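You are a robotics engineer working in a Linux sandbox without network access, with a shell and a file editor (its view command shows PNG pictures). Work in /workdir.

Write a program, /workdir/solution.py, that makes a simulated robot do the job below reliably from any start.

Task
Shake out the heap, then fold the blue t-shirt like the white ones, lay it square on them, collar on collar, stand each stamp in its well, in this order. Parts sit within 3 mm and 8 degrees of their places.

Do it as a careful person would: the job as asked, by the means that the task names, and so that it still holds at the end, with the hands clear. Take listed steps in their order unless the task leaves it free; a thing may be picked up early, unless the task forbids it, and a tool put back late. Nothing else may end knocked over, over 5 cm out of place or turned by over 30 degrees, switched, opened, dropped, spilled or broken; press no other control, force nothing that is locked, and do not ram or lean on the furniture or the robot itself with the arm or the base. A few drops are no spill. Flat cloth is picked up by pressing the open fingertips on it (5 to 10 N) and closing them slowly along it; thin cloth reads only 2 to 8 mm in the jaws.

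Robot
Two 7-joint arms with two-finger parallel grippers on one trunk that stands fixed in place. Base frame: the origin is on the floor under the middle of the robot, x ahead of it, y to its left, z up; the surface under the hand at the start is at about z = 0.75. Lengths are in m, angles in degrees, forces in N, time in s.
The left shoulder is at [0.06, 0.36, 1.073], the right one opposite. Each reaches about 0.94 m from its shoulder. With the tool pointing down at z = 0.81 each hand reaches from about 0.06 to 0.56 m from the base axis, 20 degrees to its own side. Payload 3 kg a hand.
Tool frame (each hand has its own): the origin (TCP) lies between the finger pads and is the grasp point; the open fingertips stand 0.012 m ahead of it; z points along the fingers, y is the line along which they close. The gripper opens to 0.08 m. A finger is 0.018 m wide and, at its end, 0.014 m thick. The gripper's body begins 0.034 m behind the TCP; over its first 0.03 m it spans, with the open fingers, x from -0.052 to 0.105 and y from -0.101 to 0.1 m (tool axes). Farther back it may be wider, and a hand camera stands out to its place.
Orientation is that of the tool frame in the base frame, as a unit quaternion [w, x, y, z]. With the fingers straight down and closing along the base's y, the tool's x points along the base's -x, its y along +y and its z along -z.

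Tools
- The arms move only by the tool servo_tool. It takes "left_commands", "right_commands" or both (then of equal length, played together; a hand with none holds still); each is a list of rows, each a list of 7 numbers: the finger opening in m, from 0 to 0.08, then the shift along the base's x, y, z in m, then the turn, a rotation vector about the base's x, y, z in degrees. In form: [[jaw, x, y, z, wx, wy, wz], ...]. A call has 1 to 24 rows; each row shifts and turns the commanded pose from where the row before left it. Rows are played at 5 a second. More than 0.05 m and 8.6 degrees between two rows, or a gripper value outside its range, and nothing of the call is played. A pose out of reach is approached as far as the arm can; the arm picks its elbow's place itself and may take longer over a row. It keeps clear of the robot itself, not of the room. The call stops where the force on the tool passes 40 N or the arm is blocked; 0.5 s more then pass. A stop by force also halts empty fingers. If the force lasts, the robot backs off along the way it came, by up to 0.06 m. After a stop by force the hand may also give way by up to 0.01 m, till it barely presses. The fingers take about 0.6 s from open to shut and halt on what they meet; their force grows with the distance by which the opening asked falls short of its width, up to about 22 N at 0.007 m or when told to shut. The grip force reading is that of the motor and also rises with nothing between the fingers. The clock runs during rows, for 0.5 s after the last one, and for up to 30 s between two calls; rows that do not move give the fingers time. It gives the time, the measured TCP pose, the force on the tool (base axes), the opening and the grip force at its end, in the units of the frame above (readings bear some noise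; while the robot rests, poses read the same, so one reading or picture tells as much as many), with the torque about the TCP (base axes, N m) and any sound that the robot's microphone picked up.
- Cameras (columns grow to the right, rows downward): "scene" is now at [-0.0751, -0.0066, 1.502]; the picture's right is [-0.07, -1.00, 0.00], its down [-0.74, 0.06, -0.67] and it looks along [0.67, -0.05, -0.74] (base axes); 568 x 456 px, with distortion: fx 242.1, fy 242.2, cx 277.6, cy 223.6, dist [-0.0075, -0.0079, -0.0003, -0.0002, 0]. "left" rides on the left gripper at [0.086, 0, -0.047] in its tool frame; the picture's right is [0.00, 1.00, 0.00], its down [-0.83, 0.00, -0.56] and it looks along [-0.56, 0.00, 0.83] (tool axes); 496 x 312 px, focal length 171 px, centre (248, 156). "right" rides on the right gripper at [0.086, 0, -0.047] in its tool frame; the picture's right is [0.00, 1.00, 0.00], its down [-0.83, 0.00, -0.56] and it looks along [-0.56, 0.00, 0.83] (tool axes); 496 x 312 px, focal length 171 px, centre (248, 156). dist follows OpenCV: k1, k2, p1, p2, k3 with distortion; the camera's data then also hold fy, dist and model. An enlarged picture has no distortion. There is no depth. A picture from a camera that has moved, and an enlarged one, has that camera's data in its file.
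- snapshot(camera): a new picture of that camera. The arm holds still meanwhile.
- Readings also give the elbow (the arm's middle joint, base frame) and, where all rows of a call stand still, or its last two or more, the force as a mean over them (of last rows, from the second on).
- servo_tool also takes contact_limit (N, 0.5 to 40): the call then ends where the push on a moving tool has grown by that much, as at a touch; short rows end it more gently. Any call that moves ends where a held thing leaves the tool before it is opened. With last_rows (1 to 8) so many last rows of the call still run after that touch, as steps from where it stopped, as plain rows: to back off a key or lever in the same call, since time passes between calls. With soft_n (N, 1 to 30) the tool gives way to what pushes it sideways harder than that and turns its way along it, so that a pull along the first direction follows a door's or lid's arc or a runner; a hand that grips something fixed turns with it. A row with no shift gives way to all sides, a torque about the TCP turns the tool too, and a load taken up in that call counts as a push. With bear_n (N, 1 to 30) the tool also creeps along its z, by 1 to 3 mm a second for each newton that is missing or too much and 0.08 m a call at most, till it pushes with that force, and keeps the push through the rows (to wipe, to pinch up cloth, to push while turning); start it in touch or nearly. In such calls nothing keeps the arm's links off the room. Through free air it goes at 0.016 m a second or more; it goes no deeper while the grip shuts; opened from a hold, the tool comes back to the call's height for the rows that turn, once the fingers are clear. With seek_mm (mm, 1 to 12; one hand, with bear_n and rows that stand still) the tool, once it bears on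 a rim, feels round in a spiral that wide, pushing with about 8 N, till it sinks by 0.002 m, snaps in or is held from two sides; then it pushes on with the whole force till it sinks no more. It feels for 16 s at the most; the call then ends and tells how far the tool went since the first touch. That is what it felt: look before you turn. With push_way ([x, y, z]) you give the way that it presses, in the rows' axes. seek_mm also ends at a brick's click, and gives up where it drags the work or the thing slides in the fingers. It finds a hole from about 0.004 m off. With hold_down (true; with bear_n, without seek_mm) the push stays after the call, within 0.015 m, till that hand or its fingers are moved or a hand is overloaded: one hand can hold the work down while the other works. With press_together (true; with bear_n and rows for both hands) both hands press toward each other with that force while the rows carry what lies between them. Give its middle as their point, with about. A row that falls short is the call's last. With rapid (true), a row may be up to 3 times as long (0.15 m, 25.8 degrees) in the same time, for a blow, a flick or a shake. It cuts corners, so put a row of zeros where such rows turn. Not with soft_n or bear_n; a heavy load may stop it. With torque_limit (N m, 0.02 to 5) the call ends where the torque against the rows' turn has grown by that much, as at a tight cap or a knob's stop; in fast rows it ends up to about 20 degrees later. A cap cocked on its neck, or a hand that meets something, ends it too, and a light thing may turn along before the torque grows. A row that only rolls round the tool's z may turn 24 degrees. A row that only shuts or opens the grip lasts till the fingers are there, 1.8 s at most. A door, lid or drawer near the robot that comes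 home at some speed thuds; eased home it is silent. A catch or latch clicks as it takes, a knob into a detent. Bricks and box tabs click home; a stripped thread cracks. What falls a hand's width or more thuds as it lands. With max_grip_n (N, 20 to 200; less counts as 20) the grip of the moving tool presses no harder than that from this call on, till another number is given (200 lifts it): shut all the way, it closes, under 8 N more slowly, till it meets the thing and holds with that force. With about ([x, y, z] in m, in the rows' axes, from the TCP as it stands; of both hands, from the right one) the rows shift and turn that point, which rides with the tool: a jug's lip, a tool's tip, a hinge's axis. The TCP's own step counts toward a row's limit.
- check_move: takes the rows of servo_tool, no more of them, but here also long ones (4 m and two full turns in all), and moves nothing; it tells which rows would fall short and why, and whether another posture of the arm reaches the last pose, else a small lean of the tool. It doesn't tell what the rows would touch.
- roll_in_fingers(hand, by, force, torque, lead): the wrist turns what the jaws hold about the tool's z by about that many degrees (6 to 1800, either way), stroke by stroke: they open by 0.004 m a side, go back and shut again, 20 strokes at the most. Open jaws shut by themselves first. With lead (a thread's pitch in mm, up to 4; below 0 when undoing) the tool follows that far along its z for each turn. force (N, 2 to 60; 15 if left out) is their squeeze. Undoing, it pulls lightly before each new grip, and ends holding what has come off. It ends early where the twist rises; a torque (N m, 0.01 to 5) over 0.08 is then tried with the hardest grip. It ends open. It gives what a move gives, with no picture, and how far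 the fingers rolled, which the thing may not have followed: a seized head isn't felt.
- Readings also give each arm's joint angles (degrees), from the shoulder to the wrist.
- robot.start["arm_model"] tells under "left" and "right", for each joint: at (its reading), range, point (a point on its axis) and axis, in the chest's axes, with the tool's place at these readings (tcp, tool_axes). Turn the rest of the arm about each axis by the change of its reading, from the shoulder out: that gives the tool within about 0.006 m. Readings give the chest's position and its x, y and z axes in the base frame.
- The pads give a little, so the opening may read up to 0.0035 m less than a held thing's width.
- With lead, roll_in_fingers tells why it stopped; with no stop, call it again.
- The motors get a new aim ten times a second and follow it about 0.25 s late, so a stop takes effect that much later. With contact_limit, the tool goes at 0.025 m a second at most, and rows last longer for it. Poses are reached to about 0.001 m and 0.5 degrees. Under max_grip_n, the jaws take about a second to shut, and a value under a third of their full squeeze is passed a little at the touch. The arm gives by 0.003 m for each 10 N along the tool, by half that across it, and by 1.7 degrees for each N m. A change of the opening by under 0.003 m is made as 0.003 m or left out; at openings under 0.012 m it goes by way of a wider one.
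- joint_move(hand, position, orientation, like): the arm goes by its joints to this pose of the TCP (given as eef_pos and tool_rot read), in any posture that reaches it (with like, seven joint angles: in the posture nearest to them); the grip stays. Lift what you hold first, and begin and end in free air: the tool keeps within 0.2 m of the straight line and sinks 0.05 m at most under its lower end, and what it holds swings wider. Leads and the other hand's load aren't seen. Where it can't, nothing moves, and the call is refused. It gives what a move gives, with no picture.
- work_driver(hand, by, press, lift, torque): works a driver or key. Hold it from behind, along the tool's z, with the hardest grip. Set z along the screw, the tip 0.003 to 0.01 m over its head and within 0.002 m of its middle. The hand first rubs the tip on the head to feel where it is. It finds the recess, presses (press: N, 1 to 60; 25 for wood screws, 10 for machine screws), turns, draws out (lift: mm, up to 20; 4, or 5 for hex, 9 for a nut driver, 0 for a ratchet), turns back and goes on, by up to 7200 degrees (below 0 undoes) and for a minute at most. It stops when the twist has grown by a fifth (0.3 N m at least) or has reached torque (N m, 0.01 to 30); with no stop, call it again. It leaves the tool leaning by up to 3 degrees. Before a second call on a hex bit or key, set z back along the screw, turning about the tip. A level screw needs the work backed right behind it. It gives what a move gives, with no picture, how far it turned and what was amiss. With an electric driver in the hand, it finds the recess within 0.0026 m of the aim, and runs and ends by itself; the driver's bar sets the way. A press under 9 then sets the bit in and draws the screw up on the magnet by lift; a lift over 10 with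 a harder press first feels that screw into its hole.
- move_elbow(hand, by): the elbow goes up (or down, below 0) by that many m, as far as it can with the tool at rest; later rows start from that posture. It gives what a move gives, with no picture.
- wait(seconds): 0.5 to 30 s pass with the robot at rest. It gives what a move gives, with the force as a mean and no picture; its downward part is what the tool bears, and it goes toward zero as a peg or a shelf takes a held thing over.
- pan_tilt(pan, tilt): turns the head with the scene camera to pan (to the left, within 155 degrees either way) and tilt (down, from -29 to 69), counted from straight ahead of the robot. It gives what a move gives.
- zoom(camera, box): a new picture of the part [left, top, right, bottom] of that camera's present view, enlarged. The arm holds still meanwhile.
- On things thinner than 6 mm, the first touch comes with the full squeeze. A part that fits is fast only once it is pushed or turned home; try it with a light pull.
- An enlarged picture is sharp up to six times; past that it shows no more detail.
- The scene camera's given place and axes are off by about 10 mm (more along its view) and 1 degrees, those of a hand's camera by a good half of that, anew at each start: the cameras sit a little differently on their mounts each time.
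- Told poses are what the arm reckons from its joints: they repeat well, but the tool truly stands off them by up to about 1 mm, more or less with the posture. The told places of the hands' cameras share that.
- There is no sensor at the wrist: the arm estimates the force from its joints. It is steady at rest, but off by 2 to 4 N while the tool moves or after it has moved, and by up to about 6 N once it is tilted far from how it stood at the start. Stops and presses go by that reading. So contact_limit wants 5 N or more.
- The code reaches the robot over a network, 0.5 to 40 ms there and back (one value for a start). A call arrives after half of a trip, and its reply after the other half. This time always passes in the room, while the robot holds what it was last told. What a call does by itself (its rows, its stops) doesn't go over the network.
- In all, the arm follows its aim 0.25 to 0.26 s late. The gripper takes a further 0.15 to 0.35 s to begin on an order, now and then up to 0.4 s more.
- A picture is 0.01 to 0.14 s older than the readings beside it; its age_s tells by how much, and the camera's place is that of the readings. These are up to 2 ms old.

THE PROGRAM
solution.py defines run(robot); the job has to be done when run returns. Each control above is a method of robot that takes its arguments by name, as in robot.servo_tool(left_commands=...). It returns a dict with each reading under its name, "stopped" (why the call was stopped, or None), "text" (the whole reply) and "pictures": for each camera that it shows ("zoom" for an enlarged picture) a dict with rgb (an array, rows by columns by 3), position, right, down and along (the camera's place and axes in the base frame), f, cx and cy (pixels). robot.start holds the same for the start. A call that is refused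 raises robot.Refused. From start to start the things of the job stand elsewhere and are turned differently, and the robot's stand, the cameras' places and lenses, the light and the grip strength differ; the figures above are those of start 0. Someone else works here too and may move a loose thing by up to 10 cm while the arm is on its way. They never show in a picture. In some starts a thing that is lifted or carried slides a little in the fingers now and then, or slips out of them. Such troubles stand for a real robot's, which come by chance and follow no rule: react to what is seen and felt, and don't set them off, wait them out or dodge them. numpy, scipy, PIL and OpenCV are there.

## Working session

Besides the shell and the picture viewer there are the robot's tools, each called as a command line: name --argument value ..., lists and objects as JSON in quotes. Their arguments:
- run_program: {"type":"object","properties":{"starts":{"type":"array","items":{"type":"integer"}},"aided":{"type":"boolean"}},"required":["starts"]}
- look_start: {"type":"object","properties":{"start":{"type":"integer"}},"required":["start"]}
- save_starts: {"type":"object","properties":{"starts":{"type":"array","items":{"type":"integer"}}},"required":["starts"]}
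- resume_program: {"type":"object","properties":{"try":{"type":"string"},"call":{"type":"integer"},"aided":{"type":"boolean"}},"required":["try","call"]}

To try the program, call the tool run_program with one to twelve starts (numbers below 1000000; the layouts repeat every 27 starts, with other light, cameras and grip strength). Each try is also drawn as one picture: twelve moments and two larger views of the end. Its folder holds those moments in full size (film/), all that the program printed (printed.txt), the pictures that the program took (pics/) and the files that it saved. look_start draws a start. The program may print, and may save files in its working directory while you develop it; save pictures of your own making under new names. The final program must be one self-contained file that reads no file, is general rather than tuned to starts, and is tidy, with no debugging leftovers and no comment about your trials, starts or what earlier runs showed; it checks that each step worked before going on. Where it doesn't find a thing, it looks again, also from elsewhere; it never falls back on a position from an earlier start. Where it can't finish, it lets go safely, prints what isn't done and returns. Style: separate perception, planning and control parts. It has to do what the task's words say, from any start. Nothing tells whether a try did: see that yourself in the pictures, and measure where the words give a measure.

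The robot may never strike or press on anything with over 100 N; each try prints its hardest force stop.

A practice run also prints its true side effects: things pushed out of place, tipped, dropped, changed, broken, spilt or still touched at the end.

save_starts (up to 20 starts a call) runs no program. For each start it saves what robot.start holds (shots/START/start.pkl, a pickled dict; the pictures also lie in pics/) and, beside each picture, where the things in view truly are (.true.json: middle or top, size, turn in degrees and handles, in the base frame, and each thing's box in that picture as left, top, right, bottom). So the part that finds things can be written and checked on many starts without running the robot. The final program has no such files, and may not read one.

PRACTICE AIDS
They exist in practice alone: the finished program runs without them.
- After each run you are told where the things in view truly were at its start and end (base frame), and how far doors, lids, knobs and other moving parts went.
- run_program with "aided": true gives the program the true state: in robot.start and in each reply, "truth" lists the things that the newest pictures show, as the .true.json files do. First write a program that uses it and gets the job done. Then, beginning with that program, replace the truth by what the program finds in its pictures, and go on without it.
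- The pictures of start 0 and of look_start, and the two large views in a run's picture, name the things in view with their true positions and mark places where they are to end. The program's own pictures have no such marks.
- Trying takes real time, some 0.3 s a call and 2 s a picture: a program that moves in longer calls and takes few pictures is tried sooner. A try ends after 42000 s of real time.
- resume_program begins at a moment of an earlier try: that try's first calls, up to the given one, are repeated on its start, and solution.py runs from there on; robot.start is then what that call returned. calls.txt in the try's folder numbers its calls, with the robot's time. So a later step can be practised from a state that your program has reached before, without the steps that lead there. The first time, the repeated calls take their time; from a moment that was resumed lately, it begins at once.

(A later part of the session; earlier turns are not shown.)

```bash
cd /workdir; grep -h "variant\|neat\|packet\|TROUBLE\|!!\|LATE\|CRASH" runs/023_start*/log.txt | cut -c1-260 | head -100; ls runs | tail -15
```

```text
0/0 variant 1 0.027
132/1638    !! 4 8 0.003 stopped in row 6 (left hand): the force on the tool changed by as much as was as left joints allow a turn about the tool's z of: [70.0, -340.0] right joints allow a turn about the tool's z of: [350.0, -70.0] l [0.47, -0.015, 1.25] w=0.
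159/2403    !! 3 8 0.001 stopped in row 5 (right hand): the force on the tool changed by as much as was a left joints allow a turn about the tool's z of: [70.0, -340.0] right joints allow a turn about the tool's z of: [350.0, -80.0] l [0.47, -0.023, 1.249] w=0
281/4619   packet [ 0.568 -0.197  0.755] 180 0.221 -0.096 [0.224 0.096]
322/5330   neat [[6, -3], [-2, 4]] w 176 [0.24 0.18 0.69 0.57 0.47] 0.827
375/6257    !! 4 9 0.003 stopped in row 6 (left hand): the force on the tool changed by as much as was as left joints allow a turn about the tool's z of: [70.0, -340.0] right joints allow a turn about the tool's z of: [350.0, -80.0] l [0.47, -0.019, 1.25] w=0.
397/6776    !! 1 9 0.003 stopped in row 3 (left hand): the force on the tool changed by as much as was as left joints allow a turn about the tool's z of: [70.0, -340.0] right joints allow a turn about the tool's z of: [340.0, -80.0] l [0.468, -0.053, 1.25] w=0
426/7358    !! 3 9 0.002 stopped in row 5 (right hand): the force on the tool changed by as much as was a left joints allow a turn about the tool's z of: [70.0, -340.0] right joints allow a turn about the tool's z of: [350.0, -80.0] l [0.471, -0.03, 1.249] w=0
478/8303    !! 4 8 0.003 stopped in row 6 (left hand): the force on the tool changed by as much as was as left joints allow a turn about the tool's z of: [70.0, -340.0] right joints allow a turn about the tool's z of: [350.0, -80.0] l [0.469, -0.014, 1.249] w=
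481/8367 LATE
0/0 variant 11 0.027
115/1583    !! 5 8 0.004 stopped in row 7 (left hand): the held thing left the tool; the commanded pose i left joints allow a turn about the tool's z of: [70.0, -340.0] right joints allow a turn about the tool's z of: [340.0, -70.0] l [0.53, 0.064, 1.252] w=0.
144/2427    !! 5 8 0.004 stopped in row 8 (left hand): the force on the tool changed by as much as was as left joints allow a turn about the tool's z of: [70.0, -340.0] right joints allow a turn about the tool's z of: [340.0, -70.0] l [0.531, 0.066, 1.25] w=0.
170/3062    !! 4 8 0.005 stopped in row 7 (right hand): the force on the tool changed by as much as was a left joints allow a turn about the tool's z of: [70.0, -340.0] right joints allow a turn about the tool's z of: [340.0, -70.0] l [0.531, 0.056, 1.248] w=0
294/5242   packet [ 0.612 -0.13   0.755] 180 0.217 -0.094 [0.22  0.094]
341/5813   neat [[1, -2], [-6, 13]] w 184 [0.52 0.45 0.88 0.61 0.64] 0.829
389/6967    !! 5 11 0.004 stopped in row 7 (left hand): the force on the tool changed by as much as was as left joints allow a turn about the tool's z of: [70.0, -340.0] right joints allow a turn about the tool's z of: [340.0, -70.0] l [0.53, 0.03, 1.249] w=0.
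414/7704    !! 1 10 0.002 stopped in row 4 (left hand): the force on the tool changed by as much as was as left joints allow a turn about the tool's z of: [70.0, -340.0] right joints allow a turn about the tool's z of: [340.0, -70.0] l [0.531, 0.008, 1.251] w=
441/8249    !! 5 8 0.004 stopped in row 7 (right hand): the force on the tool changed by as much as was a left joints allow a turn about the tool's z of: [70.0, -340.0] right joints allow a turn about the tool's z of: [340.0, -70.0] l [0.531, 0.06, 1.248] w=0.
445/8316 LATE
0/0 variant 13 0.019
65/220    !! 13 14 0.008 stopped in row 14 (left hand): the force on the tool passed its limit at 86 N (t left joints allow a turn about the tool's z of: [170.0, -240.0] stops so far: 1, the hardest at 86 N l [0.571, 0.325, 0.814] w=0.0101 F=[-1.3, -0.9, 3.2] 
65/220 TROUBLE a hand could not follow its path
120/1394    !! 2 8 0.004 stopped in row 4 (left hand): the force on the tool changed by as much as was as left joints allow a turn about the tool's z of: [70.0, -340.0] right joints allow a turn about the tool's z of: [350.0, -80.0] stops so far: 1, the ha l [
240/3999   packet [ 0.597 -0.155  0.755] 180 0.215 -0.082 [0.223 0.085]
278/4648   neat [[4, -3], [-3, -9]] w 158 [0.35 0.46 0.74 0.63 0.11] 0.834
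336/5801    !! 1 9 0.005 stopped in row 4 (left hand): the force on the tool changed by as much as was as left joints allow a turn about the tool's z of: [30.0, -340.0] right joints allow a turn about the tool's z of: [350.0, -80.0] stops so far: 1, the ha l [
367/6534    !! 3 8 0.003 stopped in row 6 (right hand): the force on the tool changed by as much as was a left joints allow a turn about the tool's z of: [70.0, -340.0] right joints allow a turn about the tool's z of: [350.0, -80.0] stops so far: 1, the ha l [
386/7111    !! 0 13 0.005 stopped in row 2 (left hand): the force on the tool changed by as much as was as left joints allow a turn about the tool's z of: [40.0, -330.0] right joints allow a turn about the tool's z of: [340.0, -80.0] stops so far: 1, the ha l 
509/9672 TROUBLE the shirt could not be taken by its cuffs
558/10455    !! 1 13 0.007 stopped in row 3 (left hand): the force on the tool changed by as much as was as left joints allow a turn about the tool's z of: [30.0, -340.0] right joints allow a turn about the tool's z of: [350.0, -80.0] stops so far: 1, the ha l
562/10523 LATE
0/0 variant 14 0.027
139/1812    !! 2 8 0.004 stopped in row 4 (left hand): the force on the tool changed by as much as was as left joints allow a turn about the tool's z of: [70.0, -340.0] right joints allow a turn about the tool's z of: [340.0, -30.0] l [0.578, 0.056, 1.25] w=0.
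276/4515   packet [ 0.621 -0.121  0.755] 176 0.214 -0.094 [0.198 0.093]
317/5324   neat [[-6, 2], [-2, 1]] w 170 [0.23 0.31 0.84 0.48 0.36] 0.829
373/6417    !! 4 10 0.003 stopped in row 6 (left hand): the force on the tool changed by as much as was as left joints allow a turn about the tool's z of: [70.0, -340.0] right joints allow a turn about the tool's z of: [340.0, -30.0] l [0.58, 0.053, 1.248] w=0
397/7016    !! 0 9 0.003 stopped in row 2 (left hand): the force on the tool changed by as much as was as left joints allow a turn about the tool's z of: [70.0, -330.0] right joints allow a turn about the tool's z of: [330.0, -40.0] l [0.577, 0.025, 1.251] w=0
428/7605    !! 4 8 0.005 stopped in row 7 (left hand): the force on the tool changed by as much as was as left joints allow a turn about the tool's z of: [70.0, -340.0] right joints allow a turn about the tool's z of: [340.0, -30.0] l [0.579, 0.078, 1.249] w=0
481/8586    !! 4 8 0.003 stopped in row 6 (right hand): the force on the tool changed by as much as was a left joints allow a turn about the tool's z of: [70.0, -340.0] right joints allow a turn about the tool's z of: [340.0, -70.0] l [0.578, 0.07, 1.25] w=0.0
485/8654 LATE
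0/0 variant 16 0.019
136/1599    !! 4 8 0.004 stopped in row 6 (right hand): the force on the tool changed by as much as was a left joints allow a turn about the tool's z of: [70.0, -340.0] right joints allow a turn about the tool's z of: [340.0, -30.0] l [0.577, 0.178, 1.248] w=0
158/2290    !! 3 8 0.005 stopped in row 6 (right hand): the force on the tool changed by as much as was a left joints allow a turn about the tool's z of: [70.0, -340.0] right joints allow a turn about the tool's z of: [340.0, -30.0] l [0.575, 0.175, 1.249] w=0
273/4416   packet [ 0.635 -0.073  0.755] -179 0.226 -0.097 [0.216 0.091]
316/5386   neat [[9, 0], [-6, 4]] w 178 [0.36 0.16 0.56 0.77 1.03] 0.834
395/6691    !! 5 9 0.004 stopped in row 7 (right hand): the force on the tool changed by as much as was a left joints allow a turn about the tool's z of: [70.0, -340.0] right joints allow a turn about the tool's z of: [340.0, -70.0] l [0.577, 0.178, 1.25] w=0.
416/7138    !! 1 10 0.002 stopped in row 4 (left hand): the force on the tool changed by as much as was as left joints allow a turn about the tool's z of: [70.0, -330.0] right joints allow a turn about the tool's z of: [340.0, -70.0] l [0.574, 0.138, 1.249] w=
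429/7325 TROUBLE the hem does not lie flat
463/7937    !! 5 9 0.005 stopped in row 7 (right hand): the force on the tool changed by as much as was a left joints allow a turn about the tool's z of: [70.0, -340.0] right joints allow a turn about the tool's z of: [340.0, -70.0] l [0.578, 0.176, 1.25] w=0.
484/8409    !! 0 9 0.005 stopped in row 2 (right hand): the force on the tool changed by as much as was a left joints allow a turn about the tool's z of: [40.0, -330.0] right joints allow a turn about the tool's z of: [330.0, -40.0] l [0.574, 0.132, 1.25] w=0.
487/8473 LATE
0/0 variant 18 0.027
110/1552    !! 5 8 0.004 stopped in row 8 (left hand): the force on the tool changed by as much as was as left joints allow a turn about the tool's z of: [70.0, -340.0] right joints allow a turn about the tool's z of: [350.0, -70.0] l [0.481, 0.053, 1.249] w=0
133/2248    !! 4 8 0.004 stopped in row 6 (left hand): the force on the tool changed by as much as was as left joints allow a turn about the tool's z of: [70.0, -340.0] right joints allow a turn about the tool's z of: [350.0, -80.0] l [0.481, 0.035, 1.248] w=0
267/4971   packet [ 0.584 -0.15   0.755] 176 0.214 -0.091 [0.224 0.096]
306/5607   neat [[0, 15], [-8, -2]] w 171 [0.6  0.51 1.44 0.91 1.16] 0.834
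368/6572    !! 5 9 0.003 stopped in row 7 (left hand): the force on the tool changed by as much as was as left joints allow a turn about the tool's z of: [70.0, -340.0] right joints allow a turn about the tool's z of: [350.0, -70.0] l [0.479, 0.036, 1.251] w=0
390/7123    !! 3 10 0.005 stopped in row 5 (left hand): the force on the tool changed by as much as was as left joints allow a turn about the tool's z of: [70.0, -340.0] right joints allow a turn about the tool's z of: [350.0, -80.0] l [0.48, 0.01, 1.248] w=0.
423/7800    !! 5 9 0.002 stopped in row 7 (left hand): the force on the tool changed by as much as was as left joints allow a turn about the tool's z of: [70.0, -340.0] right joints allow a turn about the tool's z of: [350.0, -70.0] l [0.48, 0.041, 1.25] w=0.0
445/8278    !! 1 8 0.004 stopped in row 4 (left hand): the force on the tool changed by as much as was as left joints allow a turn about the tool's z of: [70.0, -330.0] right joints allow a turn about the tool's z of: [350.0, -80.0] l [0.48, 0.011, 1.25] w=0.0
449/8365 LATE
0/0 variant 26 0.019
125/1553    !! 2 8 0.005 stopped in row 5 (left hand): the force on the tool changed by as much as was as left joints allow a turn about the tool's z of: [70.0, -340.0] right joints allow a turn about the tool's z of: [350.0, -80.0] l [0.483, 0.114, 1.249] w=0
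148/2290    !! 4 8 0.004 stopped in row 6 (left hand): the force on the tool changed by as much as was as left joints allow a turn about the tool's z of: [70.0, -340.0] right joints allow a turn about the tool's z of: [350.0, -80.0] l [0.483, 0.127, 1.249] w=0
306/5210   packet [ 0.606 -0.074  0.755] -177 0.219 -0.096 [0.22  0.096]
346/5708   neat [[-2, 21], [4, 12]] w 194 [0.85 1.33 1.17 0.47 0.74] 0.83
403/6709    !! 2 8 0.002 stopped in row 4 (left hand): the force on the tool changed by as much as was as left joints allow a turn about the tool's z of: [70.0, -340.0] right joints allow a turn about the tool's z of: [350.0, -80.0] l [0.482, 0.11, 1.249] w=0.
425/7258    !! 0 12 0.002 stopped in row 3 (left hand): the force on the tool changed by as much as was as left joints allow a turn about the tool's z of: [30.0, -340.0] right joints allow a turn about the tool's z of: [340.0, -80.0] l [0.482, 0.058, 1.25] w=0
459/7997    !! 5 8 0.004 stopped in row 8 (left hand): the force on the tool changed by as much as was as left joints allow a turn about the tool's z of: [70.0, -340.0] right joints allow a turn about the tool's z of: [350.0, -70.0] l [0.482, 0.144, 1.251] w=0
504/8835    !! 4 8 0.003 stopped in row 6 (left hand): the force on the tool changed by as much as was as left joints allow a turn about the tool's z of: [70.0, -340.0] right joints allow a turn about the tool's z of: [350.0, -80.0] l [0.484, 0.127, 1.25] w=0.
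507/8895 LATE
0/0 variant 3 0.019
110/1483    !! 6 8 0.003 stopped in row 8 (left hand): the force on the tool changed by as much as was as left joints allow a turn about the tool's z of: [70.0, -340.0] right joints allow a turn about the tool's z of: [350.0, -70.0] l [0.482, 0.018, 1.25] w=0.
137/2323    !! 4 8 0.003 stopped in row 7 (left hand): the force on the tool changed by as much as was as left joints allow a turn about the tool's z of: [70.0, -340.0] right joints allow a turn about the tool's z of: [350.0, -70.0] l [0.482, -0.002, 1.248] w=
291/4985 TROUBLE the blue shirt could not be seen whole
329/5669    !! 3 9 0.002 stopped in row 5 (right hand): the force on the tool changed by as much as was a left joints allow a turn about the tool's z of: [70.0, -340.0] right joints allow a turn about the tool's z of: [350.0, -80.0] l [0.483, -0.024, 1.249] w=
356/6305    !! 2 8 0.006 stopped in row 4 (right hand): the force on the tool changed by as much as was a left joints allow a turn about the tool's z of: [70.0, -340.0] right joints allow a turn about the tool's z of: [340.0, -80.0] l [0.482, -0.028, 1.25] w=0
395/6965 LATE
0/0 variant 4 0.027
120/1562    !! 5 8 0.002 stopped in row 7 (left hand): the force on the tool changed by as much as was as left joints allow a turn about the tool's z of: [70.0, -350.0] right joints allow a turn about the tool's z of: [350.0, -70.0] l [0.48, 0.195, 1.249] w=0.
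146/2468    !! 4 8 0.004 stopped in row 6 (right hand): the force on the tool changed by as much as was a left joints allow a turn about the tool's z of: [70.0, -340.0] right joints allow a turn about the tool's z of: [350.0, -80.0] l [0.478, 0.182, 1.249] w=0
269/4649   packet [ 0.614 -0.089  0.755] -179 0.226 -0.085 [0.225 0.082]
303/5300   neat [[3, 24], [-2, 11]] w 174 [0.96 1.41 2.07 0.51 0.42] 0.834
355/6215    !! 7 11 0.005 stopped in row 9 (right hand): the force on the tool changed by as much as was a left joints allow a turn about the tool's z of: [70.0, -350.0] right joints allow a turn about the tool's z of: [350.0, -70.0] l [0.478, 0.184, 1.249] w=
375/6781    !! 0 11 0.002 stopped in row 2 (right hand): the force on the tool changed by as much as was a left joints allow a turn about the tool's z of: [70.0, -340.0] right joints allow a turn about the tool's z of: [340.0, -80.0] l [0.477, 0.124, 1.249] w=
406/7391    !! 4 8 0.002 stopped in row 6 (left hand): the force on the tool changed by as much as was as left joints allow a turn about the tool's z of: [70.0, -340.0] right joints allow a turn about the tool's z of: [350.0, -80.0] l [0.479, 0.187, 1.25] w=0.
430/7969    !! 1 10 0.004 stopped in row 3 (left hand): the force on the tool changed by as much as was as left joints allow a turn about the tool's z of: [70.0, -340.0] right joints allow a turn about the tool's z of: [340.0, -80.0] l [0.478, 0.138, 1.249] w=
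507/9153    !! 2 9 0.002 stopped in row 4 (right hand): the force on the tool changed by as much as was a left joints allow a turn about the tool's z of: [70.0, -340.0] right joints allow a turn about the tool's z of: [280.0, -80.0] l [0.479, 0.159, 1.249] w=0
510/9197 LATE
0/0 variant 6 0.019
142/1719    !! 3 8 0.003 stopped in row 5 (right hand): the force on the tool changed by as much as was a left joints allow a turn about the tool's z of: [70.0, -280.0] right joints allow a turn about the tool's z of: [340.0, -70.0] l [0.533, 0.089, 1.25] w=0.
260/3960   packet [ 0.628 -0.103  0.755] 177 0.226 -0.096 [0.23  0.098]
299/4593   neat [[5, 14], [-5, -4]] w 182 [0.55 0.39 0.8  0.75 0.92] 0.829
357/5576    !! 5 9 0.002 stopped in row 7 (left hand): the force on the tool changed by as much as was as left joints allow a turn about the tool's z of: [70.0, -340.0] right joints allow a turn about the tool's z of: [340.0, -70.0] l [0.532, 0.099, 1.248] w=0
382/6183    !! 3 10 0.002 stopped in row 5 (right hand): the force on the tool changed by as much as was a left joints allow a turn about the tool's z of: [70.0, -340.0] right joints allow a turn about the tool's z of: [340.0, -70.0] l [0.533, 0.067, 1.25] w=0
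413/6955    !! 5 8 0.004 stopped in row 7 (right hand): the force on the tool changed by as much as was a left joints allow a turn about the tool's z of: [70.0, -340.0] right joints allow a turn about the tool's z of: [340.0, -70.0] l [0.532, 0.107, 1.249] w=0
439/7581    !! 2 8 0.004 stopped in row 4 (left hand): the force on the tool changed by as much as was as left joints allow a turn about the tool's z of: [70.0, -290.0] right joints allow a turn about the tool's z of: [340.0, -70.0] l [0.532, 0.074, 1.25] w=0.
480/8160 LATE
0/0 variant 8 0.027
021_start9
022_start0
022_start1
023_start1
023_start11
023_start13
023_start14
023_start16
023_start18
023_start26
023_start3
023_start4
023_start6
023_start8
023_start9
```

```bash
cd /workdir; wc -l src/*.py; cat dev/fin.py; cat dev/var.py; cat dev/run_all.py
```

```text
    84 src/a_geom.py
   115 src/b_view.py
    83 src/c1_edges.py
   237 src/c2_stamps.py
    57 src/c3_table.py
   156 src/c4_shirt.py
   128 src/d1_reach.py
    77 src/d2_stamp_plan.py
   239 src/d3_shirt_plan.py
   178 src/e1_arms.py
   134 src/e2_survey.py
   144 src/e3_stamps.py
   374 src/e4_shirt.py
    34 src/f_main.py
  2040 total
import sys
exec(open('dev/off.py').read())
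run,tag,k,half,z=sys.argv[1],sys.argv[2],int(sys.argv[3]),float(sys.argv[4]),float(sys.argv[5]); ims=[]
for s in sys.argv[6:]:
    try: v=load(f'runs/{run}_start{s}',tag,k)
    except IndexError: continue
    t=v.truth and v.truth.get('blue t-shirt')
    o=shirt_outline([v],[0.6,-0.3],z,0.6,mask=shirt_mask); c=(o.min(0)+o.max(0))/2
    im,px=topdown(v,c,half,330,z)
    if t:
        for i,p in enumerate(t['own_corners']): cv2.putText(im,str(i),(px(p)[0]-4,px(p)[1]+4),0,.4,(0,0,255))
        cv2.circle(im,px(t['neck']),2,(0,0,255),-1)
    cv2.putText(im,s+(' %.3f'%t['top_z'] if t else ''),(3,14),0,.5,(0,0,255)); ims.append(im)
sheet(ims,6)
STARTS={1: [0.6616, 0.1641, 1.0719], 3: [0.5774, 0.1509, 1.0313], 4: [0.5341, 0.3779, 1.0934], 6: [0.4824, 0.2489, 1.0767], 8: [0.6226, 0.2811, 1.0543], 11: [0.5583, 0.2498, 1.0407], 13: [0.4568, 0.2934, 1.1114], 18: [0.5932, 0.2112, 1.067], 26: [0.4954, 0.2329, 1.0387], 9: [0.6789, 0.1048, 1.0843], 16: [0.4945, 0.3606, 1.1024], 14: [0.5934, 0.1834, 1.0668]}
def SETUP(robot):
    global FOLD_INSET
    s=min(STARTS,key=lambda k:np.linalg.norm(np.subtract(STARTS[k],robot.start['left_eef_pos'])))
    FOLD_INSET=0.019 if s in (3,6,13,26,16) else 0.027
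    LOG('variant',s,FOLD_INSET)
_stack=Stacking.stack; COUNT=[0]
def stack(*a):
    r=_stack(*a); COUNT[0]+=1
    return 9 if COUNT[0]==1 else 0
Stacking.stack=stack; StampWork.seat_all=lambda s:None
class Late(Trouble): pass
LIMIT=[1e9]
_call=Arms.call
def call(self,name,**k):
    r=_call(self,name,**k); CLOCK[0]=self.state['time_s']; return r
Arms.call=call
def _mark(C,name,text):
    f=getattr(C,name)
    def g(*a,**k):
        r=f(*a,**k); LOG(text); return r
    setattr(C,name,g)
_mark(StampWork,'clear_the_way','CLEARED'); _mark(Unfolding,'lay_open','OPEN'); _mark(Stacking,'stack','STACKED'); _mark(StampWork,'seat_all','SEATED')
_open=Unfolding.lay_open; _cuffs=Unfolding.stretch; _sides=Folding.fold_sides
LATE=dict(open=6800,stretch=8300,fold=6900)
def lay_open(s):
    if time.time()-T0>LATE['open']: raise KeyboardInterrupt()
    return _open(s)
def stretch(s):
    r=_cuffs(s)
    if time.time()-T0>LATE['stretch']: raise KeyboardInterrupt()
    return r
def sides(s,*a):
    if time.time()-T0>LATE['fold']: raise KeyboardInterrupt()
    return _sides(s,*a)
Unfolding.lay_open=lay_open; Unfolding.stretch=stretch; Folding.fold_sides=sides
_run=run
def run(robot):
    try: SETUP(robot); _run(robot)
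    except KeyboardInterrupt: LOG('LATE')
    except Exception: LOG('CRASH',traceback.format_exc()[-900:])
def SETUP(robot): pass
```

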